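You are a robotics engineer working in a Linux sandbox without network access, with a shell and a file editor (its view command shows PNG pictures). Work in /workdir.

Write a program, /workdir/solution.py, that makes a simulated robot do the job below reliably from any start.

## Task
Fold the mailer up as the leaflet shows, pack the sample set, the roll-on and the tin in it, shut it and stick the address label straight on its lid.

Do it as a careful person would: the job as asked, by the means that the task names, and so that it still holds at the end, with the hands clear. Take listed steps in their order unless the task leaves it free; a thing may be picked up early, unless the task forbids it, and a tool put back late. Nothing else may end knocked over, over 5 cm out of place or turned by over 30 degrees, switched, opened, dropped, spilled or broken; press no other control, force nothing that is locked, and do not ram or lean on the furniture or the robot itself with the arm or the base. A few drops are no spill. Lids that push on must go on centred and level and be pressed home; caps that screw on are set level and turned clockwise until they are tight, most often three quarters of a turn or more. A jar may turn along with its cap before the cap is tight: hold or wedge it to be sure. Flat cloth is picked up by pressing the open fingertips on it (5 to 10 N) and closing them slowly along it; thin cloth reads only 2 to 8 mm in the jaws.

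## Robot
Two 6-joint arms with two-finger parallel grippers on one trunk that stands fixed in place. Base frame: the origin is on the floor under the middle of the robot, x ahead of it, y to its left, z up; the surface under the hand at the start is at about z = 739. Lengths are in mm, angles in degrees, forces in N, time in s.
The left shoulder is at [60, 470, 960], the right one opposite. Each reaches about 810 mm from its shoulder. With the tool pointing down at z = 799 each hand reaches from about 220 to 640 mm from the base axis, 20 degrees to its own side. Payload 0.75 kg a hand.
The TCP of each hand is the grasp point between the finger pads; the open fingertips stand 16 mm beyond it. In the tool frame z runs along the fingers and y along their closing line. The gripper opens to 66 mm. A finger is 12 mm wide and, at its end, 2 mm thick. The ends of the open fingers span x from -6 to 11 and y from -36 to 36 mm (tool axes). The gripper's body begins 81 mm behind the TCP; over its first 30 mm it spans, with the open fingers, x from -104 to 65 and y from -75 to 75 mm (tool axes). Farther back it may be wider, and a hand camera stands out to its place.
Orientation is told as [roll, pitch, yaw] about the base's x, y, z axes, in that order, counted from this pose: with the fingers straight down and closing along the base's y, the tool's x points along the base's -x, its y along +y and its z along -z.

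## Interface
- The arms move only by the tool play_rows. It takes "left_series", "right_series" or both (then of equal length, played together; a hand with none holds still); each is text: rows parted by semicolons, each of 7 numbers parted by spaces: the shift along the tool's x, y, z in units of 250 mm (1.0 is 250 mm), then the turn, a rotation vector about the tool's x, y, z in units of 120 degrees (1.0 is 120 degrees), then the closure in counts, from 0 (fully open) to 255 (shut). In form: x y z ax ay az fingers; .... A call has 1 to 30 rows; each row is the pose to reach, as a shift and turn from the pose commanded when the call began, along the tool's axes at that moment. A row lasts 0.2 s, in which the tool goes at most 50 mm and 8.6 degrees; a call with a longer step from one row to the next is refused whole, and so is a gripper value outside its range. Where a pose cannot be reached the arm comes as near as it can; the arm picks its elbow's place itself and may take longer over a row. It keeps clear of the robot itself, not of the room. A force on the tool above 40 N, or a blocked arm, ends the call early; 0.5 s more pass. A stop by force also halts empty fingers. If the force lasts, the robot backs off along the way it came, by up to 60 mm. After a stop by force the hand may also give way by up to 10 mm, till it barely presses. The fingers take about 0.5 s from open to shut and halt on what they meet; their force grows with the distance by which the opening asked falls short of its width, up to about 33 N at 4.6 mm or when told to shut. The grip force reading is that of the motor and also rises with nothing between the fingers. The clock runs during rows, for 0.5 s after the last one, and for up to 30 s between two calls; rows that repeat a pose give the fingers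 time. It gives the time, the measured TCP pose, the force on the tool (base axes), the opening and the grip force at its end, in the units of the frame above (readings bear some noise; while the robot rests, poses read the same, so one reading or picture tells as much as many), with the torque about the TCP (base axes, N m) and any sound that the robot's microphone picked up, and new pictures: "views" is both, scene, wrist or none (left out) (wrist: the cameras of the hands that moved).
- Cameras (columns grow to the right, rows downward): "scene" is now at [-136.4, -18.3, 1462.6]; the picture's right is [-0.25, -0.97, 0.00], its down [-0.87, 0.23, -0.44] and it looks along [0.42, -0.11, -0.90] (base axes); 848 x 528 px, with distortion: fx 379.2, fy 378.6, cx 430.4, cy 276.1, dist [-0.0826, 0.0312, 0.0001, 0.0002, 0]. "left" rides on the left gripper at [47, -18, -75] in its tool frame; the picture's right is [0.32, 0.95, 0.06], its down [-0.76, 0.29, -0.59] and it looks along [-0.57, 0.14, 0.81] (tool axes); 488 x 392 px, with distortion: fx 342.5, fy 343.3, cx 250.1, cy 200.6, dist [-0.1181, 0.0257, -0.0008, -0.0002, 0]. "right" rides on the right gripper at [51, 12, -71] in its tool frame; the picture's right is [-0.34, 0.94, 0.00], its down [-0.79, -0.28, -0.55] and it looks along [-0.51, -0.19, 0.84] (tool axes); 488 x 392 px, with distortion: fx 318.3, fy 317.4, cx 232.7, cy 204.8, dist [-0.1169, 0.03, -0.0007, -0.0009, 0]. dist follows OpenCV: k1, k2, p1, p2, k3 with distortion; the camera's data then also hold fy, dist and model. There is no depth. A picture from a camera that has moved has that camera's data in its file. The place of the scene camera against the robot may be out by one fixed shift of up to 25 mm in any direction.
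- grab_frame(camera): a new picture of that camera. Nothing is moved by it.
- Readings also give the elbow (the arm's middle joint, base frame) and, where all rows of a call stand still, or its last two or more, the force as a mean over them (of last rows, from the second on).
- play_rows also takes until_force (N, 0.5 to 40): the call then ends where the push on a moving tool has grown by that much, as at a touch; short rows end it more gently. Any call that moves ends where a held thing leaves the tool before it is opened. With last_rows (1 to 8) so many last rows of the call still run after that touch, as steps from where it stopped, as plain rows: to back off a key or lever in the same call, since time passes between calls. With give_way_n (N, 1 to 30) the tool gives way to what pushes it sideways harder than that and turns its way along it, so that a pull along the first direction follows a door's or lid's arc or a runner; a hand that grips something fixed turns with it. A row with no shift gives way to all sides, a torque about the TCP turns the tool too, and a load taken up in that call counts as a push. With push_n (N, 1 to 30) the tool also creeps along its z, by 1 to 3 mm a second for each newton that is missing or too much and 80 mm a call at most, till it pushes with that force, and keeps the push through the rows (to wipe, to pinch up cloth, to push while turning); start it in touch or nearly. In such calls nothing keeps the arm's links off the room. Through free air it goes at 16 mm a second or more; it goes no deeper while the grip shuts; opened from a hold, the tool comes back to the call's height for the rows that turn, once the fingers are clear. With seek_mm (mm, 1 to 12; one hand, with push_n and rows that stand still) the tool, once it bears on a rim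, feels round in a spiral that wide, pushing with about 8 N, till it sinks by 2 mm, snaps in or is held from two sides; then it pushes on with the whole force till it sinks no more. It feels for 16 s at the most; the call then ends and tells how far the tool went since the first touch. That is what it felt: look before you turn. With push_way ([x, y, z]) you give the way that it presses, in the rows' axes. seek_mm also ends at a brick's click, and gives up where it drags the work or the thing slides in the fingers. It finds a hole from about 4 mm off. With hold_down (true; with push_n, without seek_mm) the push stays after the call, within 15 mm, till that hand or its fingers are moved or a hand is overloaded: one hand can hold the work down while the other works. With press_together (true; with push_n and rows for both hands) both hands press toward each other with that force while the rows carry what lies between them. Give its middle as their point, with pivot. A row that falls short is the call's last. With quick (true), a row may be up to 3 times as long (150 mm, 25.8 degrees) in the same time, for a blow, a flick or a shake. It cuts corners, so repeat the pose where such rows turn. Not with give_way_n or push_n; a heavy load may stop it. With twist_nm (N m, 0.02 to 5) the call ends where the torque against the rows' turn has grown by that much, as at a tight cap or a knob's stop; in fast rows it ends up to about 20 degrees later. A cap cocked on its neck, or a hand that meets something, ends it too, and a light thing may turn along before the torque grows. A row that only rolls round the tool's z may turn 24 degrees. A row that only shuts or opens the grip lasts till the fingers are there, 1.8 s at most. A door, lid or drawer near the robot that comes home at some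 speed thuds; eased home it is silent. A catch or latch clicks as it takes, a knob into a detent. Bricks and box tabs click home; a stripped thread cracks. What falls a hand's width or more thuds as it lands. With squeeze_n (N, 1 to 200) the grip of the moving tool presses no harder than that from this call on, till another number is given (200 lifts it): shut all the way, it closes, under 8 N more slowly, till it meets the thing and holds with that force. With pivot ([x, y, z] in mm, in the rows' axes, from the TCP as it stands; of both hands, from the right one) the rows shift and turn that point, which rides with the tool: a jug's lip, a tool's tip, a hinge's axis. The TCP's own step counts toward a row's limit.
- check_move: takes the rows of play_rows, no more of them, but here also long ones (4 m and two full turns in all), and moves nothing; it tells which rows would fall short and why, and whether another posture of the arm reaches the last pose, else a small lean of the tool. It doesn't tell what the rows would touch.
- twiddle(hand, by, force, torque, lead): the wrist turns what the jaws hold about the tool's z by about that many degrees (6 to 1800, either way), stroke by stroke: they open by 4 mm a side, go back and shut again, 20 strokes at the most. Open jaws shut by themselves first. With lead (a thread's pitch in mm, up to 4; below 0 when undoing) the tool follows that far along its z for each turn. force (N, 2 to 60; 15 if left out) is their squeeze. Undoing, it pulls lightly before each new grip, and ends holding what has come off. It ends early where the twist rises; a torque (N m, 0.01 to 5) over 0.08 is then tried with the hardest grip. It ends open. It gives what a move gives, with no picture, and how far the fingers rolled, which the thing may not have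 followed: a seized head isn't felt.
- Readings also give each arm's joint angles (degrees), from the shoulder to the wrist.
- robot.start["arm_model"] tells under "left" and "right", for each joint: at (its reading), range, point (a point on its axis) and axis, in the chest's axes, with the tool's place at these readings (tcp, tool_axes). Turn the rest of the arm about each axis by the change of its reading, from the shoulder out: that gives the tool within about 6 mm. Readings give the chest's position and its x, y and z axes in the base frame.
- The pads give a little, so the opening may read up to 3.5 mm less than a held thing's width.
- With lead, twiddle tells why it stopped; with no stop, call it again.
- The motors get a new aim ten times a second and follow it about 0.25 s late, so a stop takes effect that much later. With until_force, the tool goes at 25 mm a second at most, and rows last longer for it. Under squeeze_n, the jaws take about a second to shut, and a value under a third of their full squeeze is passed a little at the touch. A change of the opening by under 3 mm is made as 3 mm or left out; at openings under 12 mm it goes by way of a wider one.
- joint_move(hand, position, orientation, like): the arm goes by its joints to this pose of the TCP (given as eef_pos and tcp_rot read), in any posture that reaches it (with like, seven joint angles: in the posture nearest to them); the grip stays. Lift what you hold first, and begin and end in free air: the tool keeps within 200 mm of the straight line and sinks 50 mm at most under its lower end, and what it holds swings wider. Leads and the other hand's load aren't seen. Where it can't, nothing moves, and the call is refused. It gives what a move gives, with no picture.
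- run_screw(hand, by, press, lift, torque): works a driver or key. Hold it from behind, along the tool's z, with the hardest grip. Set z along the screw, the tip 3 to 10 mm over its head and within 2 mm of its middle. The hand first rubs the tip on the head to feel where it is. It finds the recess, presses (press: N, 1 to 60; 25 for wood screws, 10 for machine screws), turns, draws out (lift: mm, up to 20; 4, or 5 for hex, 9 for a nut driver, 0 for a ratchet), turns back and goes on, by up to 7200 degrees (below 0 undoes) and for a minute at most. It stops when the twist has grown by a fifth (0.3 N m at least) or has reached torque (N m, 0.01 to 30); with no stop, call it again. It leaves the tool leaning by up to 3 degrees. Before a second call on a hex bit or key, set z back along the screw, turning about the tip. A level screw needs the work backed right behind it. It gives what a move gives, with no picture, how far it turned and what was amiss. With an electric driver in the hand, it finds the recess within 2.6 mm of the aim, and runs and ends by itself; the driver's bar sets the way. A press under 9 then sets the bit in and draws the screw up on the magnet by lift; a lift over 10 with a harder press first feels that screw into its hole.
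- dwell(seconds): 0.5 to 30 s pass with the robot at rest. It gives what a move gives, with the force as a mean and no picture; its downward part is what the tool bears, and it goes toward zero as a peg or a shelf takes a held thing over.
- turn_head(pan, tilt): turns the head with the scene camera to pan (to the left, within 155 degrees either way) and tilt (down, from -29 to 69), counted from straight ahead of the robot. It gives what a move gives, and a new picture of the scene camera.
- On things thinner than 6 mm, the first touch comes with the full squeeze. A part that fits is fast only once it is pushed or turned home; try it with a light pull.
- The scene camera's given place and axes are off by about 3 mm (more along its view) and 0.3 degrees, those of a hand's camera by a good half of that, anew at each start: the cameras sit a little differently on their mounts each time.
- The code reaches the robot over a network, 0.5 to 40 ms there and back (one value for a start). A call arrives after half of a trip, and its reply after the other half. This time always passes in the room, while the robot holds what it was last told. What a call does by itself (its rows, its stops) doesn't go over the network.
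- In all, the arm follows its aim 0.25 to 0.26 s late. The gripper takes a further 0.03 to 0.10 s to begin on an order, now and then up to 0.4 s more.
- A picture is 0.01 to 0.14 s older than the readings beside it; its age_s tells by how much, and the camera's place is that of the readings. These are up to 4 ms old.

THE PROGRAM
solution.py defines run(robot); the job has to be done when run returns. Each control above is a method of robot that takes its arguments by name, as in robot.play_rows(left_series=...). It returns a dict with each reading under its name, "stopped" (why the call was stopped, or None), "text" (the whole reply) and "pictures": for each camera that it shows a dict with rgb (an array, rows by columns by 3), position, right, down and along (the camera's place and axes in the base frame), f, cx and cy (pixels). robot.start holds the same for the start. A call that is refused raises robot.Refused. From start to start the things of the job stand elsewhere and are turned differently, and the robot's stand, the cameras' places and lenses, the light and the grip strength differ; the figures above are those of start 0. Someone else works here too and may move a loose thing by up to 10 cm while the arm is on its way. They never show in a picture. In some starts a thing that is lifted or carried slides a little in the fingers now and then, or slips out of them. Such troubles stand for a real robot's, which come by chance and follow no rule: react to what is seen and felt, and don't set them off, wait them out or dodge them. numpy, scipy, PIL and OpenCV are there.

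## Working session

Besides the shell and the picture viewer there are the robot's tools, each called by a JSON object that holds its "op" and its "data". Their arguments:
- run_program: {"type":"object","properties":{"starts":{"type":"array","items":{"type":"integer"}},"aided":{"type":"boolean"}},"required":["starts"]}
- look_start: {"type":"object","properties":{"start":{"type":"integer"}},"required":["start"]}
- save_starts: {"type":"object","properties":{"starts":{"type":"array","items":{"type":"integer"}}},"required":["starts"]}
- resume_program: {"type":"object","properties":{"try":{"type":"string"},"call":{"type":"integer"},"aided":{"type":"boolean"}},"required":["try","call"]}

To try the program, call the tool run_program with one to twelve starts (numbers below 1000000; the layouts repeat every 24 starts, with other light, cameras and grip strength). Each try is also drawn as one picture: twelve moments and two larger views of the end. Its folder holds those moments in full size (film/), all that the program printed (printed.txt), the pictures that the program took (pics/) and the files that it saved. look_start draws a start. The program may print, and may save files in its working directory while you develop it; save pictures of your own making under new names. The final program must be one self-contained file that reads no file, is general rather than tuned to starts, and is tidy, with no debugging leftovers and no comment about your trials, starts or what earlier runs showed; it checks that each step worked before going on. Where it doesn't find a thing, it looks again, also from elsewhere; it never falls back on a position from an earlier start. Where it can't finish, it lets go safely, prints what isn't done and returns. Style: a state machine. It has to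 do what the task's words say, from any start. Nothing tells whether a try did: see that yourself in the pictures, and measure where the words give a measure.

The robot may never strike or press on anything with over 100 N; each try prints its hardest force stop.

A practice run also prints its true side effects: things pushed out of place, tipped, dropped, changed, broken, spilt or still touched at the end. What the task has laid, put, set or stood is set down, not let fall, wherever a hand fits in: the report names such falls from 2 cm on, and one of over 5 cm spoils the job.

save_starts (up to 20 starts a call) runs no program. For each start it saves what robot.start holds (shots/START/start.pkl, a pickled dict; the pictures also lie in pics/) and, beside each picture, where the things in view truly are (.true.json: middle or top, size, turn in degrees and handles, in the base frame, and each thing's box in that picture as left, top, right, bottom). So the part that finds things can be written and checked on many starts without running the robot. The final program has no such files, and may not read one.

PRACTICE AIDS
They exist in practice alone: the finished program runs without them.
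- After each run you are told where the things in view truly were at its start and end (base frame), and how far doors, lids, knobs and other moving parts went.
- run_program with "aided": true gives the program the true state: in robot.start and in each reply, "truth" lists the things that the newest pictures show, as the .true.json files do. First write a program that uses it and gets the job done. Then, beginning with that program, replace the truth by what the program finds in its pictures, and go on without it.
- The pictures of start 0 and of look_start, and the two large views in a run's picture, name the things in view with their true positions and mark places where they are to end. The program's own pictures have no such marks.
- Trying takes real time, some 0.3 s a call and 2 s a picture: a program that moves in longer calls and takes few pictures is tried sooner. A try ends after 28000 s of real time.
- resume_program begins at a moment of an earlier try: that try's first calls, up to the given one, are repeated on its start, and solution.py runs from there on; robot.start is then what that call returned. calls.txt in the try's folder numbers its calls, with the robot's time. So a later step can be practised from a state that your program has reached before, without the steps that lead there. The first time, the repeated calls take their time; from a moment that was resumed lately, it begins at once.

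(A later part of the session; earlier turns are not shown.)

```bash
cd /workdir/dev && cat src/10_core.py src/15_pictures.py src/20_mailer.py
```

```text
import itertools
import math
import re
from collections import Counter
from dataclasses import dataclass, field, replace
from enum import Enum, IntEnum
from functools import cached_property

import cv2
import numpy as np
from scipy.ndimage import map_coordinates
from scipy.optimize import least_squares
from scipy.spatial.transform import Rotation

SIDES = {"left": 1, "right": -1}
TOOL_DOWN = np.diag([-1.0, 1.0, -1.0])
OTHER = {"left": "right", "right": "left"}
FULL_OPENING = 66.0
FINGERTIP = 16.0
ROUGH_TABLE_HEIGHT = 739.0
DECK_CORNER = (190, 600, 840)


# ---------------------------------------------------------------- geometry

def vec(*values):
    return np.array(values, float)


def unit(v):
    v = np.asarray(v, float)
    return v / np.linalg.norm(v)


def turn(axis, degrees):
    if isinstance(axis, str):
        axis = np.eye(3)["xyz".index(axis)]
    return cv2.Rodrigues(unit(axis) * math.radians(degrees))[0]


def pose(position=(0, 0, 0), axes=None):
    T = np.eye(4)
    T[:3, 3] = position
    if axes is not None:
        T[:3, :3] = axes
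    return T


def inverse(T):
    return pose(-T[:3, :3].T @ T[:3, 3], T[:3, :3].T)


def apply(T, points):
    return np.asarray(points, float) @ T[:3, :3].T + T[:3, 3]


def rotvec(R):
    return Rotation.from_matrix(R).as_rotvec(degrees=True)


def from_rotvec(v):
    return cv2.Rodrigues(np.radians(v))[0]


def nudged(T, change):
    return T @ pose(change[:3], from_rotvec(change[3:6]))


def spot(x, y, yaw=0.0):
    """A place on the table."""
    return pose((x, y, 0), turn("z", yaw))


def blend(A, B, t):
    swing = rotvec(A[:3, :3].T @ B[:3, :3])
    return pose(A[:3, 3] * (1 - t) + B[:3, 3] * t, A[:3, :3] @ from_rotvec(swing * t))


def gap(A, B):
    """Distance (mm) and angle (degrees) between two poses."""
    return np.linalg.norm(A[:3, 3] - B[:3, 3]), np.linalg.norm(rotvec(A[:3, :3].T @ B[:3, :3]))


def wrap(degrees, period=360.0):
    return (degrees + period / 2) % period - period / 2


def sin(degrees):
    return math.sin(math.radians(degrees))


def cos(degrees):
    return math.cos(math.radians(degrees))


def heading(direction):
    return math.degrees(math.atan2(direction[1], direction[0]))


def steps(first, last, step):
    return np.linspace(first, last, max(2, math.ceil(abs(last - first) / step) + 1))


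def cheapest(options):
    return min(options, key=lambda option: option[0])


def read_pose(reply, side):
    axes = Rotation.from_euler("xyz", reply[side + "_tcp_rot"], degrees=True).as_matrix()
    return pose(reply[side + "_eef_pos"], axes @ TOOL_DOWN)


class Kinematics:
    """One arm's joints, from the model that the robot gives."""

    def __init__(self, start, side):
        model = start["arm_model"][side]
        chest = pose(start["chest position"], Rotation.from_matrix(np.array(start["chest axes"]).T).as_matrix())
        self.used = [i for i, (lo, hi) in enumerate(model["range"]) if hi > lo]
        self.at = np.array(model["at"])[self.used]
        self.range = np.array(model["range"])[self.used]
        self.points = apply(chest, np.array(model["point"])[self.used])
        self.axes = np.array([unit(chest[:3, :3] @ model["axis"][i]) for i in self.used])
        self.tool = chest @ pose(model["tcp"], Rotation.from_matrix(np.array(model["tool_axes"]).T).as_matrix())

    def forward(self, q):
        """The tool's pose, and each joint's point and axis."""
        M = np.eye(4)
        points, axes = [], []
        for point, axis, angle in zip(self.points, self.axes, np.radians(q - self.at)):
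            points.append(apply(M, point))
            axes.append(M[:3, :3] @ axis)
            R = cv2.Rodrigues(axis * angle)[0]
            M = M @ pose(point - R @ point, R)
        return M @ self.tool, np.array(points), np.array(axes)

    def solve(self, T, q):
        """Joint angles near q for a tool pose, and by how much they miss it."""
        q = np.array(q, float)
        for _ in range(60):
            now, points, axes = self.forward(q)
            miss = np.r_[T[:3, 3] - now[:3, 3], 200 * cv2.Rodrigues(T[:3, :3] @ now[:3, :3].T)[0].ravel()]
            if np.linalg.norm(miss) < 0.05:
                break
            J = np.vstack([np.cross(axes, now[:3, 3] - points).T, 200 * axes.T])
            step = np.degrees(np.linalg.solve(J.T @ J + 30 * np.eye(len(q)), J.T @ miss))
            q = np.clip(q + step * min(1, 20 / np.abs(step).max()), *self.range.T)
        return q, np.linalg.norm(miss)
# ---------------------------------------------------------------- pictures

class Picture:
    """One camera picture with its lens, its place and the maps in which edges are looked for."""

    def __init__(self, data):
        self.K = np.array([[data["f"], 0, data["cx"]], [0, data.get("fy", data["f"]), data["cy"]], [0, 0, 1.0]])
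        self.dist = np.array(data.get("dist", np.zeros(5)), float)
        axes = np.column_stack([data["right"], data["down"], data["along"]])
        self.T = pose(data["position"], Rotation.from_matrix(axes).as_matrix())
        red, green, blue = cv2.split(cv2.GaussianBlur(np.float32(data["rgb"]), (0, 0), 0.7) + 8)
        red, blue = (layer / np.median((layer / green)[np.abs(np.log(red / green)) < 0.18]) for layer in (red, blue))
        level = cv2.GaussianBlur((red + green + blue) / 3, (0, 0), 3)
        self.light = (red + green + blue) / 3
        self.level = level + 10
        self.pink = red - green
        self.green = np.maximum(green - (red + blue) / 2, 0)
        self.pale = self.green + self.light / 2
        self.card = (self.pink > 0.13 * self.light) & (self.pink > 13)
        dim = (self.light < 0.52 * np.percentile(self.light, 80)) & ~self.card
        self.dark = cv2.morphologyEx(np.uint8(dim), cv2.MORPH_OPEN, np.ones((4, 4)))
        spread = cv2.morphologyEx(cv2.merge([red, green, blue]), cv2.MORPH_GRADIENT, np.ones((3, 3))).max(2)
        self.busy = spread > 0.14 * self.level
        self.blocked = cv2.dilate(self.dark, np.ones((5, 5)))

    @property
    def eye(self):
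        return self.T[:3, 3]

    def project(self, points):
        p = apply(inverse(self.T), points)
        z = np.maximum(p[..., 2], 1.0)
        x, y = p[..., 0] / z, p[..., 1] / z
        k1, k2, p1, p2, _ = self.dist
        r2 = np.minimum(x * x + y * y, 3.0)
        g = 1 + k1 * r2 + k2 * r2 * r2
        xd = x * g + 2 * p1 * x * y + p2 * (r2 + 2 * x * x)
        yd = y * g + p1 * (r2 + 2 * y * y) + 2 * p2 * x * y
        return np.stack([self.K[0, 0] * xd + self.K[0, 2], self.K[1, 1] * yd + self.K[1, 2]], -1)

    def rays(self, px):
        """The sight lines through these pixels, in the camera's axes."""
        return np.insert(cv2.undistortPoints(np.float64(px)[:, None], self.K, self.dist)[:, 0], 2, 1, 1)

    def holds(self, px, margin=1):
        h, w = self.light.shape
        return (px[..., 0] >= margin) & (px[..., 0] <= w - 1 - margin) & (px[..., 1] >= margin) & (px[..., 1] <= h - 1 - margin)

    def at(self, layer, px):
        return map_coordinates(layer, [px[..., 1], px[..., 0]], np.float32, order=1, mode="nearest")

    def response(self, cue, px, outward):
        """How well the picture shows an edge of this kind at these pixels; a clear one gives 1 or more."""
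        def step(layer):
            return self.at(layer, px - outward) - self.at(layer, px + outward)

        def groove(layer):
            near_bank, near, far, far_bank = (self.at(layer, px + shift * outward) for shift in (-2.5, -0.4, 0.4, 2.5))
            return np.minimum(near_bank, far_bank) - (near + far) / 2

        measures = {
            Cue.CARD: lambda: step(self.pink) / 0.10,
            Cue.CUT: lambda: groove(self.pink) / 0.06,
            Cue.SHADE: lambda: np.abs(step(self.light)) / 0.14,
            Cue.CREASE: lambda: groove(self.light) / 0.04,
            Cue.GREEN: lambda: step(self.green) / 0.10,
            Cue.PALE: lambda: step(self.pale) / 0.10,
            Cue.BRIGHT: lambda: step(self.light) / 0.14,
            Cue.DARK: lambda: -step(self.light) / 0.30,
        }
        return measures[cue]() / self.at(self.level, px) * self.holds(px, 3)


class Cue(IntEnum):
    """How an edge shows: card against the room, cut card against card, a change of shade, a groove, a coloured rim."""

    HIDDEN, CARD, CUT, SHADE, CREASE, GREEN, PALE, BRIGHT, DARK = range(9)


class Sighting:
    """The points of a shape's edges that one picture should show."""

    def __init__(self, shape, picture):
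        self.picture = picture
        points, along, outward = shape.edges()
        offsets, cues = shape.seen_in(picture)
        px = picture.project(points + offsets)
        self.shown = (cues != Cue.HIDDEN) & picture.holds(px, 3)
        self.offsets, self.cues, self.px = offsets[self.shown], cues[self.shown], px[self.shown]
        points = (points + offsets)[self.shown]
        normals = (picture.project(points + along[self.shown]) - self.px)[:, ::-1] * (1, -1)
        sense = np.sum((picture.project(points + outward[self.shown]) - self.px) * normals, 1, keepdims=True)
        length = np.linalg.norm(normals, axis=1, keepdims=True) + 1e-9
        self.normals = np.where(sense < 0, -normals, normals) / length
        self.widths = np.where(np.isin(self.cues, (Cue.CREASE, Cue.CUT))[:, None], np.maximum(1, 1.4 * np.abs(sense) / length), 1)

    def search(self, reach):
        """How far across each edge (pixels) the picture shows it, and how clearly."""
        shifts = np.arange(-reach, reach + 0.1, 0.25)
        responses = np.zeros((len(self.px), len(shifts)))
        for cue in set(self.cues):
            these = self.cues == cue
            normals = self.normals[these, None]
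            responses[these] = self.picture.response(cue, self.px[these, None] + normals * shifts[:, None], normals * self.widths[these, None])
        best = responses.argmax(1)
        return shifts[best], np.clip(responses.max(1), 0, 1) * np.where((best == 0) | (best == len(shifts) - 1), 0.3, 1)

    def shifts(self, shape):
        """How far across each edge (pixels) a changed shape has it."""
        return np.sum((self.picture.project(shape.edges()[0][self.shown] + self.offsets) - self.px) * self.normals, 1)


@dataclass
class Fit:
    shape: object
    values: np.ndarray
    information: np.ndarray
    support: float


def fit_edges(build, spread, pictures, reaches=(6, 4, 3, 2, 2)):
    """Finds the values, each about 0 within its spread, for which the shape that they build matches the pictures."""
    spread = np.asarray(spread, float)
    values = np.zeros(len(spread))
    for reach in reaches:
        sightings = [Sighting(build(values), picture) for picture in pictures]
        found, clear = np.hstack([sighting.search(reach) for sighting in sightings])
        varied = [build(values + 0.1 * step) for step in np.eye(len(spread))]
        slopes = np.column_stack([np.concatenate([sighting.shifts(shape) for sighting in sightings]) / 0.1 for shape in varied])
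        change = np.zeros(len(spread))
        for _ in range(6):
            weights = 0.5 * clear ** 2 / (1 + ((found - slopes @ change) / (reach / 4)) ** 2)
            information = slopes.T @ (slopes * weights[:, None])
            change = np.linalg.solve(information + np.diag(spread ** -2), slopes.T @ (weights * found) - values / spread ** 2)
        values = values + change
    return Fit(build(values), values, information, float(np.sum(clear * (np.abs(found - slopes @ change) < 1.2)) / (len(found) + 1)))


def agreement(shape, pictures, slack):
    """Grows with each point of the shape's edges that the pictures show within the slack (mm), and falls with each other one."""
    def reach(picture):
        return max(1.25, round(slack * picture.K[0, 0] / np.linalg.norm(picture.eye - shape.place[:3, 3]) * 4) / 4)

    return sum(np.sum(Sighting(shape, picture).search(reach(picture))[1] - 0.4) for picture in pictures)
# ---------------------------------------------------------------- the mailer's shape
# The mailer's own frame has its origin on the table under the middle of the floor,
# x toward the lid, y to the left and z up. Outlines are those of the flat blank.

CARD = 3.0
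THUMB_NOTCH = 13.0


@dataclass
class Panel:
    parent: str
    hinge: np.ndarray
    outward: np.ndarray
    outline: np.ndarray

    @property
    def length(self):
        return np.ptp(self.outline @ self.outward[:2])

    @property
    def width(self):
        return np.ptp(self.outline @ self.outward[1::-1])

    def point(self, along, radius):
        """The point of the blank at this place along the crease and this far from it."""
        return np.where(self.outward[:2] == 0, along, (self.hinge + radius * self.outward)[:2])

    def swing(self, degrees):
        R = turn(np.cross(self.outward, (0, 0, 1)), degrees)
        return pose(self.hinge - R @ self.hinge, R)


def make_panels():
    def panel(parent, hinge, outward, outline, mirror=(1, 1)):
        outline = np.array(outline, float) * mirror
        if cv2.contourArea(outline.astype(np.float32), True) < 0:
            outline = outline[::-1]
        return Panel(parent, vec(*vec(*hinge) * mirror, CARD / 2), vec(*vec(*outward) * mirror, 0), outline)

    def across(half):
        return half + [(x, -y) for x, y in half[::-1]]

    def along(half):
        return half + [(-x, y) for x, y in half[::-1]]

    panels = {
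        "floor": panel("", (0, 0), (1, 0), across([(-58.8, 98.3), (58.8, 98.3)])),
        "front wall": panel("floor", (-58.8, 0), (-1, 0), across([(-58.8, 95), (-129.8, 95)])),
        "back wall": panel("floor", (58.8, 0), (1, 0), across([(58.8, 95), (129.8, 95)])),
        "lid": panel("back wall", (129.8, 0), (1, 0), across([(129.8, 87), (244.3, 87)])),
        "tuck flap": panel("lid", (244.3, 0), (1, 0), across([(244.3, 82.4), (290, 82.4), (302.5, 75), (308.8, 61)])),
    }
    ear = [(61.5, 95), (61.5, 150), (112, 150), (127, 123), (127.5, 95)]
    wing = [(242, 87), (216, 149), (181, 149), (166, 139.5), (153, 128.3), (142.7, 116.3), (134.5, 101), (131, 87)]
    for side, s in SIDES.items():
        for name, parent, start, half in (("outer wall", "floor", 98.3, [(60.3, 98.3), (60.3, 169.2)]),
                                          ("wall top", side + " outer wall", 169.2, [(56.5, 169.2), (56.5, 176)]),
                                          ("inner wall", side + " wall top", 176, [(56, 176), (54, 246)])):
            panels[f"{side} {name}"] = panel(parent, (0, start), (0, 1), along(half), (1, s))
        panels[side + " front ear"] = panel("front wall", (61.5, 95), (0, 1), ear, (-1, s))
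        panels[side + " back ear"] = panel("back wall", (61.5, 95), (0, 1), ear, (1, s))
        panels[side + " lid wing"] = panel("lid", (198, 87), (0, 1), wing, (1, s))
    return panels


PANELS = make_panels()


def outline_marks(outline, spacing):
    """Points along a counter-clockwise outline, with the directions along it and out of it."""
    marks = []
    for a, b in zip(outline, np.roll(outline, -1, 0)):
        count = max(1, round(np.linalg.norm(b - a) / spacing))
        x, y = unit(b - a)
        marks += [((*(a + (b - a) * (i + 0.5) / count), 0), (x, y, 0), (y, -x, 0)) for i in range(count)]
    return np.array(marks).transpose(1, 0, 2)


def make_marks():
    """The marks on all panels' edges: where they are, whose they are, and which crease (if any) they lie on."""
    marks, owners, creases = [], [], []
    for i, (name, panel) in enumerate(PANELS.items()):
        own = outline_marks(panel.outline, 6)
        own = own[:, (own[0, :, 0] > -129) | (np.abs(own[0, :, 1]) > THUMB_NOTCH)]
        own[0, :, 2] = CARD / 2
        crease = np.full(own.shape[1], -1)
        for k, (other, joined) in enumerate(PANELS.items()):
            if joined.parent and name in (other, joined.parent):
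                crease[np.abs((own[0] - joined.hinge) @ joined.outward) < 0.1] = k
        marks.append(own)
        owners.append(np.full(len(crease), i))
        creases.append(crease)
    return np.concatenate(marks, 1), np.concatenate(owners), np.concatenate(creases)


MARKS, MARK_OWNERS, MARK_CREASES = make_marks()


@dataclass
class Mailer:
    """Where the mailer lies and how far each of its creases is folded."""

    place: np.ndarray
    folds: dict = field(default_factory=lambda: dict.fromkeys(PANELS, 0.0))

    def folded(self, changes):
        return Mailer(self.place, {**self.folds, **changes})

    def moved(self, place):
        return Mailer(place, self.folds)

    def frame(self, name):
        """Takes points of the flat blank to where this panel now has them."""
        panel = PANELS[name]
        return self.frame(panel.parent) @ panel.swing(self.folds[name]) if panel.parent else self.place

    @cached_property
    def frames(self):
        return np.array([self.frame(name) for name in PANELS])

    def edges(self):
        frames = self.frames[MARK_OWNERS]
        points, along, outward = np.einsum("nij,knj->kni", frames[:, :3, :3], MARKS)
        return points + frames[:, :3, 3], along, outward

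    def corners(self):
        return [apply(frame, np.insert(panel.outline, 2, CARD / 2, 1)) for frame, panel in zip(self.frames, PANELS.values())]

    def tucked_in(self):
        """Whether the tuck flap's edge is on the inner side of the front wall."""
        edge = apply(self.frame("tuck flap"), (*PANELS["tuck flap"].point(0, PANELS["tuck flap"].length), 0))
        return apply(inverse(self.frame("front wall")), edge)[2] > -2 * CARD

    def first_hit(self, eye, points):
        """How far beyond each point (mm) the sight line through it first meets card."""
        nearest = np.full(len(points), np.inf)
        for frame, panel in zip(self.frames, PANELS.values()):
            start, rays = apply(inverse(frame), eye), (points - eye) @ frame[:3, :3]
            share = (CARD / 2 - start[2]) / np.where(rays[:, 2] == 0, 1e-9, rays[:, 2])
            normals = (np.roll(panel.outline, -1, 0) - panel.outline)[:, ::-1] * (1, -1)
            inside = np.all((start + share[:, None] * rays)[:, :2] @ normals.T <= np.sum(panel.outline * normals, 1), 1)
            nearest = np.where(inside & (share > 0), np.minimum(nearest, share), nearest)
        return (nearest - 1) * np.linalg.norm(points - eye, axis=1)

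    def seen_in(self, picture):
        """For each mark, the offset to the face of the card that is seen, and how its edge shows."""
        points, along, outward = self.edges()
        normals = self.frames[MARK_OWNERS, :3, 2]
        sight = picture.eye - points
        pixel = np.linalg.norm(sight, axis=1) / picture.K[0, 0]
        across = np.cross(sight, along)
        across *= (np.sign(np.sum(across * outward, 1)) / np.linalg.norm(across, axis=1))[:, None]
        cut, facing = MARK_CREASES < 0, np.sum(sight * outward, 1) > 0.4 * np.linalg.norm(sight, axis=1)
        flat = np.array(list(self.folds.values()))[MARK_CREASES] < 25
        cues = np.where(cut, np.where(facing, Cue.CUT, Cue.SHADE), np.where(flat, Cue.CREASE, Cue.SHADE))
        cues[np.isinf(self.first_hit(picture.eye, points + across * (2 + 1.5 * pixel[:, None])))] = Cue.CARD
        cues[self.first_hit(picture.eye, points - 1.5 * outward) < -4] = Cue.HIDDEN
        cues[picture.at(picture.blocked, picture.project(points)) > 0.5] = Cue.HIDDEN
        face = np.sign(np.sum(normals * np.where((~cut & (cues == Cue.CARD))[:, None], across, sight), 1))
        return normals * (CARD / 2 * face * (cues != Cue.CUT))[:, None], cues
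```

```bash
cd /workdir/dev && cat src/30_motion.py
```

```text
# ---------------------------------------------------------------- moving the arms

class Trouble(Exception):
    """A step did not work."""


class Refusal(Trouble):
    """The robot would not take a call."""


def check(condition, complaint):
    if not condition:
        raise Trouble(complaint)


Hold = Enum("Hold", "PRESS FRONT_WALL BACK_WALL GOODS LABEL")
# Low and high corners of the gripper's rail, motor, two cameras and wrist, in the tool's axes.
HAND_BOXES = (((-22, -75, -97), (17, 75, -73)), ((-36, -50, -97), (0, 50, -85)), ((-117, -23, -135), (10, 23, -95)),
              ((38, -28, -95), (68, 28, -70)), ((-30, -30, -220), (30, 30, -135)))
HAND_BODY = np.concatenate([list(itertools.product(*map(steps, low, high, [14] * 3))) for low, high in HAND_BOXES])


def hand_points(opening):
    """Points all over the hand, in the tool's axes."""
    return np.concatenate([HAND_BODY, [(x * (6 + 0.35 * back), y * (opening / 2 + 2 + 0.35 * back), FINGERTIP - back)
                                       for x in (-1, 0, 1) for y in (-1, 1) for back in range(0, 70, 11)]])


@dataclass
class Way:
    """A pose of the TCP, with the opening of the jaws and the force that the tool is to exert there."""

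    pose: np.ndarray
    opening: float = 0.0
    push: np.ndarray = field(default_factory=lambda: np.zeros(3))

    def carried(self, T):
        return Way(T @ self.pose, self.opening, T[:3, :3] @ self.push)

    def shifted(self, shift):
        return Way(pose(shift) @ self.pose, self.opening)

    def raised(self, height):
        return self.shifted((0, 0, height))

    def withdrawn(self, distance):
        return self.shifted(-distance * self.pose[:3, 2])

    def opened(self, opening):
        return replace(self, opening=opening)

    def pushing(self, force):
        return replace(self, push=np.array(force, float))

    def toward(self, other, t):
        return Way(blend(self.pose, other.pose, t), self.opening + (other.opening - self.opening) * t,
                   self.push + (other.push - self.push) * t)


def attitude(spin=0.0, lean=0.0, toward=0.0):
    """Tool axes: pointing down, spun about the upright, the wrist then leant toward a compass heading."""
    return turn((-sin(toward), cos(toward), 0), lean) @ turn("z", spin) @ TOOL_DOWN


def fingertip_at(point, axes, opening=0.0, finger=0):
    """The way that puts the end of one finger's pad (-1, +1), or the middle between them (0), on a point."""
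    return Way(pose(point, axes) @ pose((0, -finger * opening / 2, -FINGERTIP)), opening)


class Arm:
    """One arm. Aims are true poses over the table; commands lead them by the sag and friction of the joints."""

    SAG = vec(0, 0.28, 0.1, 0, 0, 0)
    SAG_PER_LEVER = vec(0, 3.15, 2.45, 3.0, 1.6, 0)
    FRICTION = vec(0.32, 0.02, 0.36, 0.3, 0.2, 0.35)
    FRICTION_PER_LEVER = vec(0, 1.8, 0.75, 0, 0, 0)
    GIVE = vec(0.8, 0.2, 0.28, 0.7, 1.0, 5.0)

    def __init__(self, start, side):
        self.side = side
        self.joints = Kinematics(start, side)
        self.footing = pose((0, 0, -ROUGH_TABLE_HEIGHT))
        self.offsets = np.zeros(6)
        self.shoulder = self.joints.points[0, :2]
        self.hold = None
        self.read(start)
        self.camera = inverse(self.reading) @ Picture(start["pictures"][side]).T
        self.command = self.reading
        self.aim = Way(self.pose, self.opening)

    def read(self, reply):
        self.reading = read_pose(reply, self.side)
        self.q = self.joints.solve(self.reading, np.array(reply[self.side + "_joint angles"])[self.joints.used])[0]
        self.force = np.array(reply[self.side + "_force"])
        self.opening = reply[self.side + "_opening"]

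    def pose_at(self, q):
        return self.footing @ self.joints.forward(q + self.offsets)[0]

    @property
    def pose(self):
        return self.pose_at(self.q)

    @property
    def holding(self):
        """The command that keeps the arm where it is, as after a stop."""
        return self.joints.forward(self.q + self.lead(self.q, np.zeros(3))[0])[0]

    @property
    def lag(self):
        return self.pose[:3, 3] - self.aim.pose[:3, 3]

    def angles_for(self, T, near):
        q, miss = self.joints.solve(inverse(self.footing) @ T, near + self.offsets)
        return q - self.offsets, miss

    def lead(self, q, push):
        """How far the command has to lead each joint to stand at q, and how much more to move it."""
        tool, points, axes = self.joints.forward(q)
        speeds = np.cross(axes, tool[:3, 3] - points) / 1000
        wrist = np.cross(axes, points[4] - points)[:, 2] / 1000 * (np.arange(6) < 3)
        lever = (wrist + speeds[:, 2]) / 2
        return (self.SAG + self.SAG_PER_LEVER * lever + self.GIVE * (speeds @ push),
                self.FRICTION + self.FRICTION_PER_LEVER * np.abs(lever))

    def commands(self, ways):
        q = self.q
        lead, friction = self.lead(q, self.aim.push)
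        sense = np.clip((self.joints.solve(self.command, q)[0] - lead - q) / friction, -1, 1)
        before = self.angles_for(self.aim.pose, q)[0] + lead
        commands = []
        for way in ways:
            q, miss = self.angles_for(way.pose, q)
            if miss > 2:
                raise Trouble(f"the {self.side} arm does not reach {way.pose[:3, 3].round()}")
            lead, friction = self.lead(q, way.push)
            sense = np.clip(sense + (q + lead - before) / 0.12, -1, 1)
            before = q + lead
            low, high = self.joints.range.T
            commands.append(self.joints.forward(np.clip(before + friction * sense, low + 1, high - 1))[0])
        return commands

    def room(self, q, ways):
        """How far (degrees, up to 20) the joints stay from their limits when they follow these ways from q."""
        room, (low, high) = 20.0, self.joints.range.T
        for way in in_rows({self.side: ways}, {self.side: ways[0]}, 400, 20)[self.side]:
            previous, (q, miss) = q, self.angles_for(way.pose, q)
            room = min(room, (q - low).min() - miss, (high - q).min() - miss, 80 - np.abs(q - previous).max(), 20 - 20 * miss)
            if room < 0:
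                break
        return room

    def postures(self, ways):
        """Joint angles at the first of these ways from which all of them can be followed, each with its room."""
        for wrist in ((0, 50, 0), (0, 50, 120), (0, 50, -120), (0, -40, 0), (0, -40, 120), (0, -40, -120)):
            q = self.angles_for(ways[0].pose, vec(45, 35, 85, *wrist))[0]
            room = self.room(q, ways)
            if room > 1:
                yield q, room

    def can_follow(self, ways):
        return any(room > 2.5 for _, room in self.postures(ways))

    def posture_for(self, ways):
        postures = list(self.postures(ways))
        check(postures, f"the {self.side} arm has no posture for {ways[-1].pose[:3, 3].round()}")
        return max(postures, key=lambda posture: posture[1] - np.abs(posture[0] - self.q).max() / 40)[0]


def in_rows(paths, starts, speed, swing=6.5):
    """Cuts the paths of one or both hands, way by way in step, into rows of 0.2 s."""
    rows = {side: [] for side in paths}
    last = dict(starts)
    for i in range(max(map(len, paths.values()))):
        goal = {side: path[min(i, len(path) - 1)] for side, path in paths.items()}
        count = 1
        for side in paths:
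            distance, angle = gap(last[side].pose, goal[side].pose)
            count = max(count, math.ceil(distance / (0.2 * speed) - 0.01), math.ceil(angle / swing - 0.01))
        for side in paths:
            rows[side] += [last[side].toward(goal[side], (k + 1) / count) for k in range(count)]
        last = goal
    return rows


class Rig:
    """Both arms, and the calls that move them."""

    def __init__(self, robot):
        self.robot = robot
        self.arms = {side: Arm(robot.start, side) for side in SIDES}
        self.reply = robot.start
        self.clicks = 0

    def call(self, control, **arguments):
        try:
            self.reply = getattr(self.robot, control)(**arguments)
        except self.robot.Refused as refusal:
            raise Refusal(f"{control} was refused: {refusal}") from None
        self.clicks += str(self.reply.get("heard")).count("click")
        for side, arm in self.arms.items():
            if side + "_eef_pos" in self.reply:
                arm.read(self.reply)
        return self.reply

    def wait(self, seconds):
        self.call("dwell", seconds=seconds)

    def move(self, side, *ways, speed=160, **options):
        self.move_both({side: ways}, speed, **options)

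    def move_both(self, paths, speed=160, **options):
        aims = in_rows(paths, {side: self.arms[side].aim for side in paths}, speed)
        rows = {side: [Way(T, way.opening) for T, way in zip(self.arms[side].commands(ways), ways)] for side, ways in aims.items()}
        while all(rows.values()):
            rows = in_rows(rows, {side: Way(self.arms[side].command, self.arms[side].aim.opening) for side in paths}, 240, 8.4)
            done = self.play({side: ways[:30] for side, ways in rows.items()}, options)
            rows = {side: ways[done:] for side, ways in rows.items()}
        for side, ways in aims.items():
            self.arms[side].aim = ways[-1]

    def play(self, rows, options):
        """Plays rows of commands and tells how many were played; card sliding out of the jaws only interrupts them."""
        series = {}
        for side, ways in rows.items():
            lines = []
            for way in ways:
                step = inverse(self.arms[side].command) @ way.pose
                numbers = np.r_[step[:3, 3] / 250, rotvec(step[:3, :3]) / 120]
                closure = round(255 * (1 - np.clip(way.opening / FULL_OPENING, 0, 1)))
                lines.append(" ".join(f"{number:.6f}" for number in numbers) + f" {closure}")
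            series[side + "_series"] = ";".join(lines)
        reply = self.call("play_rows", **series, **options)
        stopped = reply["stopped"] or next((key for key in reply if "out of reach" in key), None)
        row = re.search(r"stopped in row (\d+)", stopped or "")
        done = min(int(row[1]), len(lines)) if row else len(lines)
        for side, ways in rows.items():
            arm = self.arms[side]
            arm.command = arm.holding if stopped else ways[-1].pose
            arm.aim = Way(arm.pose, ways[done - 1].opening)
        if stopped and ("left the tool" not in stopped or any(self.arms[side].hold == Hold.GOODS for side in rows)):
            raise Trouble(f"the move was stopped: {stopped}")
        return done

    def swing(self, side, ways):
        """Goes through free air to the first of these ways, in a posture that suits all of them."""
        arm = self.arms[side]
        start, goal = arm.q, arm.posture_for(ways)
        try:
            self.move_joints(side, goal)
        except Refusal:
            for share in (0.3, 0.7, 1.0):
                self.move_joints(side, start + share * (goal - start))
        arm.aim = Way(ways[0].pose, arm.aim.opening)

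    def move_joints(self, side, q):
        arm = self.arms[side]
        q = np.clip(q + arm.lead(q, np.zeros(3))[0], *(arm.joints.range + (1, -1)).T)
        command = arm.joints.forward(q)[0]
        like = np.zeros(7)
        like[arm.joints.used] = q
        orientation = Rotation.from_matrix(command[:3, :3] @ TOOL_DOWN).as_euler("xyz", degrees=True)
        reply = self.call("joint_move", hand=side, position=command[:3, 3].tolist(), orientation=orientation.tolist(),
                          like=like.tolist())
        arm.command = arm.holding if reply["stopped"] else command
        arm.aim = Way(arm.pose, arm.aim.opening)
        if reply["stopped"]:
            raise Trouble(f"the move was stopped: {reply['stopped']}")
```

```bash
cd /workdir/dev && cat src/40_finding.py src/50_eyes.py
```

```text
# ---------------------------------------------------------------- finding things in pictures

class Grid:
    """Points over a part of the table. Rows follow x and columns y."""

    def __init__(self, low, high, step):
        self.low, self.step = vec(*low), step
        self.xy = np.stack(np.meshgrid(*(np.arange(a, b, step) for a, b in zip(low, high)), indexing="ij"), -1)

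    def points(self, z=0.0):
        return np.insert(self.xy.astype(float), 2, z, -1)

    def cover(self, polygons):
        mask = np.zeros(self.xy.shape[:2], np.uint8)
        for corners in polygons:
            cells = ((np.asarray(corners)[:, :2] - self.low) / self.step)[:, ::-1]
            cv2.fillConvexPoly(mask, cv2.convexHull(np.clip(cells, -9999, 9999).round().astype(np.int32)), 1)
        return mask


def rectangle(length, width):
    return np.array([(1, 1), (-1, 1), (-1, -1), (1, -1)]) * (length / 2, width / 2)


@dataclass
class Solid:
    """A flat-topped thing: a box, a round tin, or the label on its feeder."""

    size: np.ndarray
    height: float
    rim: Cue
    foot: Cue = Cue.HIDDEN
    round: bool = False
    place: np.ndarray = field(default_factory=lambda: np.eye(4))

    @property
    def outline(self):
        if self.round:
            return self.size[0] / 2 * np.array([(cos(angle), sin(angle)) for angle in range(0, 360, 10)])
        return rectangle(*self.size)

    def corners(self, z=0.0):
        return apply(self.place, np.insert(self.outline, 2, z, 1))

    def edges(self):
        """Marks along the top's outline, then along the foot's."""
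        first = self.corners()
        second = np.roll(first, -1, 0)
        count = 36 // len(first)
        foot = np.concatenate([first + (second - first) * (i + 1) / (count + 1) for i in range(count)])
        along = np.tile((second - first) / np.linalg.norm(second - first, axis=1, keepdims=True), (2 * count, 1))
        return np.concatenate([foot + (0, 0, self.height), foot]), along, np.cross(along, (0, 0, 1))

    def seen_in(self, picture):
        points, _, outward = self.edges()
        near = np.sum((picture.eye - points) * outward, 1) > 0.1 * np.linalg.norm(picture.eye - points, axis=1)
        top = np.arange(len(points)) < len(points) / 2
        return np.zeros_like(points), np.where(top, np.where(near, Cue.BRIGHT, self.rim), np.where(near, self.foot, Cue.HIDDEN))

    def varied(self, change):
        return replace(self, place=self.place @ spot(*change[:3]), size=self.size + change[3:5], height=self.height + change[5])


GOODS = {
    "sample set": Solid(vec(85, 52), 16, Cue.SHADE, Cue.DARK),
    "roll-on": Solid(vec(91, 30), 16, Cue.PALE, Cue.GREEN),
    "tin": Solid(vec(49, 49), 16, Cue.BRIGHT, round=True),
}
LABEL = Solid(vec(80, 56), 75.5, Cue.BRIGHT)


def solid_candidates(solid, picture, grid, count):
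    """The places on the grid at which the picture shows most of the solid's outline."""
    toward_eye = picture.eye[:2] - grid.xy
    levels = [(grid.points(z), cue) for z, cue in ((solid.height, solid.rim), (0, solid.foot)) if cue]
    levels = [(picture.project(points), [picture.project(points + step) for step in grid.step * np.eye(3)[:2]], cue) for points, cue in levels]
    margin = math.ceil(np.linalg.norm(solid.size) / 2 / grid.step)
    shown = []
    for angle in range(0, 360, 15):
        responses = [picture.response(cue, px, (by_x - px) * cos(angle) + (by_y - px) * sin(angle)) for px, (by_x, by_y), cue in levels]
        response = np.where(toward_eye @ (cos(angle), sin(angle)) > 0, responses[-1], responses[0])
        shown.append(np.pad(np.clip(response, -0.5, 1), margin))
    rows, columns = grid.xy.shape[:2]
    yaws = [0] if solid.round else range(-90, 90, 5)
    scores = np.zeros((len(yaws), rows, columns), np.float32)
    for score, yaw in zip(scores, yaws):
        points, _, outward = replace(solid, place=spot(0, 0, yaw)).edges()
        for (i, j), direction in zip((points[points[:, 2] == 0, :2] / grid.step).round().astype(int) + margin, outward):
            score += shown[round(heading(direction) / 15) % len(shown)][i:i + rows, j:j + columns]
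    best, candidates = scores.max(0), []
    for _ in range(count):
        cell = np.unravel_index(best.argmax(), best.shape)
        candidates.append(replace(solid, place=spot(*grid.xy[cell], yaws[scores[(slice(None), *cell)].argmax()])))
        best[np.linalg.norm(grid.xy - grid.xy[cell], axis=-1) < 15] = 0
    return candidates


def fit_solid(solid, picture):
    """Fits a solid to the picture. Its support also tells how plain the surface is on which it is seen."""
    pixel = np.linalg.norm(solid.place[:3, 3] - picture.eye) / picture.K[0, 0]
    reaches = [max(2, round(millimetres / pixel)) for millimetres in (5, 4, 2.5, 2)]
    fit = fit_edges(solid.varied, [5, 5, 5, *(0.03 * solid.size), 0.5], [picture], reaches)
    points, _, outward = fit.shape.edges()
    outermost = (np.sum((picture.eye - points) * outward, 1) > 0) == (np.arange(len(points)) >= len(points) / 2)
    around = picture.project(points + outward * (4 + 2 * pixel))[outermost]
    return replace(fit, support=fit.support * (1 - 0.5 * np.mean(picture.at(picture.busy, around))))


def match_outline(mailer, picture, yaws, reach):
    """Shifts and turns the mailer over the table till it best covers the card in the picture."""
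    span, step = 440, 4
    middle = apply(mailer.place, (110, 0, 0))[:2]
    points = Grid(middle - span - reach, middle + span + reach - 1, step).points()
    px = picture.project(points)
    near = (picture.eye[2] / np.linalg.norm(points - picture.eye, axis=-1)) ** 2 * ((points - picture.eye) @ picture.T[:3, 2] > 20)
    votes = np.float32((2 * picture.at(picture.card, px) - 1) * (1 - picture.at(picture.dark, px)) * picture.holds(px) * near)
    matches = []
    for yaw in yaws:
        turned = mailer.moved(mailer.place @ spot(0, 0, yaw))
        shadows = [picture.eye + (corners - picture.eye) * picture.eye[2] / np.maximum(picture.eye[2] - corners[:, 2:], 1)
                   for corners in turned.corners()]
        cover = np.float32(Grid(middle - span, middle + span - 1, step).cover(shadows))
        _, score, _, cell = cv2.minMaxLoc(cv2.matchTemplate(votes, cover, cv2.TM_CCORR))
        matches.append((score, turned.moved(spot(*(vec(*cell)[::-1] * step - reach)) @ turned.place)))
    return max(matches, key=lambda match: match[0])[1]


def find_line(picture, middle, direction, length, offsets):
    """The clearest straight edge on the table near this direction, as a frame whose x runs along it, and its clarity."""
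    lines = []
    for yaw in np.arange(direction - 10, direction + 10, 0.25):
        frame = spot(*middle, yaw)
        points = apply(frame, Grid((-length / 2, offsets[0]), (length / 2, offsets[1]), 2).points())
        px = picture.project(points)
        response = picture.response(Cue.BRIGHT, px, picture.project(points + 3 * frame[:3, 1]) - px)
        response = np.clip(response, -0.3, 0.3) * (picture.at(picture.blocked | picture.card, px) == 0)
        clarity = np.mean([np.abs(part.mean(0)) for part in np.array_split(response, 8)], 0)
        lines.append((frame @ spot(0, offsets[0] + 2 * clarity.argmax()), clarity.max()))
    return max(lines, key=lambda line: line[1])


def fit_mailer(mailer, pictures, loose=(), reaches=(6, 4, 3, 2, 2)):
    """Fits the mailer's place, its front and back wall and the loose folds to the pictures."""
    names = list({"front wall": 0, "back wall": 0, "lid": 0, **dict.fromkeys(loose)})

    def build(change):
        return mailer.moved(mailer.place @ spot(*change[:3])).folded({name: mailer.folds[name] + more for name, more in zip(names, change[3:])})

    return fit_edges(build, [8, 8, 4] + [6 if name in loose else 1.5 for name in names], pictures, reaches)


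def sweep_fold(mailer, pictures, name):
    """The mailer with this fold at the angle that the pictures bear out best."""
    def score(angle, slack):
        return likeness(mailer.folded({name: angle}), pictures, slack) - min(4, 0.15 * abs(angle - mailer.folds[name]))

    def refined(angle):
        return angle + fit_edges(lambda change: mailer.folded({name: angle + change[0]}), [4], pictures, (4, 2)).values[0]

    angles = np.arange(-20 if "ear" in name else 0, 121, 4)
    scores = np.pad([score(angle, 2.2) for angle in angles], 1, constant_values=-np.inf)
    peaks = np.flatnonzero((scores[1:-1] >= scores[:-2]) & (scores[1:-1] >= scores[2:]))
    candidates = [mailer.folds[name], *angles[peaks[np.argsort(-scores[peaks + 1])[:3]]]]
    return mailer.folded({name: max(map(refined, candidates), key=lambda angle: score(angle, 1.5))})


def aim_camera(picture, blank):
    """Turns a hand's camera about the wrist till the card that its picture shows lies roughly on the blank."""
    grid, wrist = Grid((-200, -700), (900, 700), 3), pose((0, 0, -100))
    cover = grid.cover(blank.corners())
    px = 10 * np.argwhere(picture.blocked[::10, ::10] == 0)[:, ::-1]
    px = px[picture.rays(px) @ picture.T[2, :3] < -0.35]
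    rays, votes = picture.rays(px), 2 * picture.at(picture.card, px) - 1

    def overlap(T):
        points = T[:2, 3] - rays @ T[:2, :3].T * (T[2, 3] / (rays @ T[2, :3]))[:, None]
        return votes @ map_coordinates(cover, ((points - grid.low) / grid.step).T, order=0)

    turns = itertools.product(steps(-10, 10, 1.25), steps(-10, 10, 1.25), steps(-9, 9, 3))
    picture.T = max((picture.T @ wrist @ pose(axes=from_rotvec(swing)) @ inverse(wrist) for swing in turns), key=overlap)


def fit_camera(picture, blank, spread, reaches):
    """Puts the picture's camera where the blank shows it to be. A seventh value of the spread lets the blank turn."""
    given = picture.T
    fit = fit_edges(lambda change: blank.moved(given @ inverse(nudged(given, change)) @ blank.place @ spot(0, 0, sum(change[6:]))),
                    spread, [picture], reaches)
    picture.T = nudged(given, fit.values)
    return fit


def calibrate(arm, sights):
    """Sets the arm's joint offsets, footing and camera mount from where its camera was seen to be. Gives the misfit."""
    offsets, footing, camera, middle = arm.offsets, arm.footing, arm.camera, spot(350, 0)
    spread = np.r_[[2.0] * 6, 15, 15, 15, 0.15, 0.15, 0.3, 1.5, 1.5, 2, 0.2, 0.2, 0.2]
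    floor = np.diag([0.3, 0.3, 0.3, 0.1, 0.1, 0.1]) ** 2
    weights = [np.linalg.cholesky(np.linalg.inv(2 * np.linalg.inv(information + 1e-4 * np.eye(6)) + floor)).T for _, _, information in sights]

    def misfits(change):
        arm.offsets = offsets + change[:6]
        arm.footing = nudged(middle, change[6:]) @ inverse(middle) @ footing
        arm.camera = nudged(camera, change[12:])
        errors = [inverse(seen) @ arm.pose_at(q) @ arm.camera for q, seen, _ in sights]
        return np.concatenate([W @ np.r_[error[:3, 3], rotvec(error[:3, :3])] for W, error in zip(weights, errors)] + [change / spread])

    remaining = misfits(least_squares(misfits, np.zeros(len(spread)), loss="soft_l1", f_scale=2, x_scale=spread).x)
    arm.aim = Way(arm.pose, arm.aim.opening)
    return np.median(np.abs(remaining))


def track_mailer(mailer, pictures, loose):
    """The fit of the mailer to the pictures, the last of which is the scene camera's. The loose folds may be at any angle."""
    def settled(guess):
        fit = fit_mailer(guess, pictures)
        guess = fit.shape
        for name in loose:
            guess = sweep_fold(guess, pictures, name)
        return fit_mailer(guess, pictures, loose, (3, 2, 2)) if loose else fit

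    fit = settled(mailer)
    elsewhere = match_outline(fit.shape, pictures[-1], range(-45, 46, 3), 160)
    if np.any(np.greater(gap(elsewhere.place, fit.shape.place), (6, 4))):
        fit = max(fit, settled(fit_mailer(mailer.moved(elsewhere.place), pictures[-1:]).shape), key=lambda fit: likeness(fit.shape, pictures, 1.5))
    return fit


def coverage(mailer, picture):
    """Grows with the card in the picture that the mailer covers, and falls with all else that it covers."""
    step = max(2, round(6 * picture.K[0, 0] / np.linalg.norm(picture.eye - mailer.place[:3, 3])))
    px = step * np.argwhere(picture.blocked[::step, ::step] == 0)[:, ::-1]
    outline = picture.project(mailer.edges()[0])
    px = px[np.all((px > outline.min(0)) & (px < outline.max(0)), 1)]
    covered = np.isfinite(mailer.first_hit(picture.eye, apply(picture.T, picture.rays(px)))) if len(px) else []
    return np.sum(2 * picture.at(picture.card, px[covered]) - 1)


def likeness(mailer, pictures, slack):
    return agreement(mailer, pictures, slack) + 0.2 * sum(coverage(mailer, picture) for picture in pictures)
# ---------------------------------------------------------------- keeping track of things

GOODS_AREA = Grid((190, -300), (660, 440), 2.5)
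LABEL_AREA = Grid((250, -650), (700, -150), 2.5)
HEAD_POSES = ((0, 55), (-12, 60), (12, 50))
LOOKOUTS = ((330, 440), (430, 300), (360, 130))
# The left hand's spin, lean and heading of lean, the point of the blank that its camera looks at, and the distance.
CALIBRATION_VIEWS = (
    (0, 28, 90, 60, 130, 300), (0, 0, 0, 120, 110, 230), (0, 52, 90, 90, 90, 270), (-45, 45, 70, 150, 100, 240),
    (-90, 50, 90, 60, 110, 240), (-90, 20, 60, 120, 110, 200), (-90, 0, 0, 60, 150, 200), (90, 25, 90, 60, 60, 260),
    (180, 25, 90, 20, 160, 220), (180, 50, 90, 40, 100, 260), (180, 25, 180, 120, 110, 240))


def aloft(side, axes, x=340, y=300):
    return Way(pose((x, SIDES[side] * y, 240), axes), FULL_OPENING)


class Eyes:
    """What the cameras have shown of the mailer, the goods, the label and the table."""

    def __init__(self, rig):
        self.rig = rig
        self.scene = pose((0, 0, -ROUGH_TABLE_HEIGHT))
        self.mailer = Mailer(spot(320, 0))
        self.goods, self.packed = {}, {}
        self.label = self.table_edge = self.leaflet = None

    def picture(self, camera):
        arm = self.rig.arms.get(camera)
        if arm:
            self.rig.wait(0.5)
        picture = Picture(self.rig.call("grab_frame", camera=camera)["pictures"][camera])
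        picture.T = arm.pose @ arm.camera if arm else self.scene @ picture.T
        return picture

    def clear_view(self, side):
        self.rig.swing(side, [aloft(side, attitude(), 330, 440)])

    def find_blank(self):
        """Finds the flat mailer, and by it where the scene camera is over the table."""
        for pan, tilt in HEAD_POSES:
            self.rig.call("turn_head", pan=pan, tilt=tilt)
            picture = self.picture("scene")
            given = picture.T
            blank = match_outline(Mailer(spot(320, 0)), picture, range(-60, 61, 4), 320)
            fit = fit_camera(picture, blank, [20, 20, 20, 0.25, 0.25, 0.25, 4], (8, 6, 4, 3, 2, 2))
            if fit.support > 0.5:
                self.scene = picture.T @ inverse(given) @ self.scene
                self.mailer = blank.moved(blank.place @ spot(0, 0, fit.values[6]))
                return
        raise Trouble("the flat mailer is not seen")

    def sight_blank(self, side):
        """Looks at the blank from many postures of an arm. Gives the joint angles and camera poses."""
        arm, s, sights = self.rig.arms[side], SIDES[side], []
        for spin, lean, toward, u, v, distance in CALIBRATION_VIEWS:
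            axes = attitude(s * spin, lean, s * toward)
            position = apply(self.mailer.place, (u, s * v, 0)) - axes @ (distance * vec(-sin(21), 0, cos(21)) + arm.camera[:3, 3])
            least_height = LABEL.height + 45 - (hand_points(FULL_OPENING) @ axes[2]).min()
            way = Way(pose(np.maximum(position, (290, -999, least_height)), axes), FULL_OPENING)
            try:
                if arm.room(arm.q, [arm.aim, way]) < 5:
                    self.rig.move(side, aloft(side, arm.aim.pose[:3, :3]))
                    self.rig.swing(side, [aloft(side, axes), way])
                self.rig.move(side, way)
            except Trouble:
                continue
            picture = self.picture(side)
            aim_camera(picture, self.mailer)
            for reaches in ((20, 14, 10, 6), (5, 4, 3)):
                fit = fit_camera(picture, self.mailer, [20, 20, 20, 4, 4, 4], reaches)
            if fit.support > 0.45:
                sights.append((arm.q, picture.T, fit.information))
        self.rig.move(side, aloft(side, arm.aim.pose[:3, :3]))
        self.clear_view(side)
        return sights

    def calibrate_arms(self):
        """Measures both arms against the blank, then lays the table's frame as near to the base frame as they allow."""
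        arms = self.rig.arms.values()
        for arm in arms:
            sights = self.sight_blank(arm.side)
            check(len(sights) >= 6 and calibrate(arm, sights) < 0.8, f"the {arm.side} camera's views of the blank do not agree")
        shift = spot(*-np.mean([apply(arm.footing, (350, 0, ROUGH_TABLE_HEIGHT))[:2] - (350, 0) for arm in arms], 0))
        self.scene, self.mailer = shift @ self.scene, self.mailer.moved(shift @ self.mailer.place)
        for arm in arms:
            arm.footing, arm.aim = shift @ arm.footing, arm.aim.carried(shift)
        measured = self.mailer.place
        check(gap(self.observe().place, measured)[0] < 3, "the blank has moved while the arms were measured against it")

    def search(self, solid, picture, grid, count=4):
        """The best fit of a solid within a part of the table, if it is good enough."""
        fits = [fit_solid(candidate, picture) for candidate in solid_candidates(solid, picture, grid, count)]
        best = max(fits, key=lambda fit: fit.support)
        return best.shape if best.support > 0.52 else None

    def seek(self, name, solid, grid, side):
        """Finds a solid with the scene camera. Failing that, a free hand goes from place to place and both cameras look."""
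        def pictures():
            yield self.picture("scene")
            for lookout in LOOKOUTS:
                self.rig.swing(side, [aloft(side, attitude(), *lookout)])
                yield from map(self.picture, ("scene", side))

        found = next(filter(None, (self.search(solid, picture, grid) for picture in pictures())), None)
        check(found, f"the {name} is not seen")
        return found

    def survey_table(self):
        self.goods = {name: self.seek(name, solid, GOODS_AREA, "left") for name, solid in GOODS.items()}
        self.label = self.seek("label", LABEL, LABEL_AREA, "right")
        picture = self.picture("scene")
        x, y, _ = np.concatenate([*self.mailer.corners(), *(solid.corners() for solid in self.goods.values())]).max(0)
        edge, clarity = find_line(picture, (450, 0), 0, 400, (y - 20, 500))
        self.table_edge = edge if clarity > 0.19 else spot(450, y + 10)
        foot, clarity = find_line(picture, (0, -40), -90, 300, (x - 20, 740))
        self.leaflet = foot if clarity > 0.19 else spot(x + 15, 0, -90)

    def expect(self, folds):
        self.mailer = self.mailer.folded(folds)

    def observe(self, side=None, *loose):
        """Looks at the mailer with the scene camera and one hand's. The loose folds may be at any angle."""
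        pictures = [self.picture(camera) for camera in (side, "scene") if camera]
        fit = track_mailer(self.mailer, pictures, loose)
        check(fit.support > 0.25, "the mailer is not recognised")
        self.mailer = fit.shape
        return self.mailer

    def obstacles(self):
        """Boxes (frame, low and high corner) round the robot's deck, the leaflet, the mailer's panels and the goods."""
        boxes = {"deck": (self.rig.arms["left"].footing, (0, -600, 0), DECK_CORNER),
                 "leaflet": (self.leaflet @ pose(axes=turn("x", -20)), (-600, 0, -50), (600, 200, 400))}
        for frame, (name, panel) in zip(self.mailer.frames, PANELS.items()):
            boxes[name] = (frame, (*panel.outline.min(0), 0), (*panel.outline.max(0), CARD))
        for name, solid in self.goods.items():
            boxes[name] = (solid.place, (*-solid.size / 2, 0), (*solid.size / 2, solid.height))
        return boxes
```

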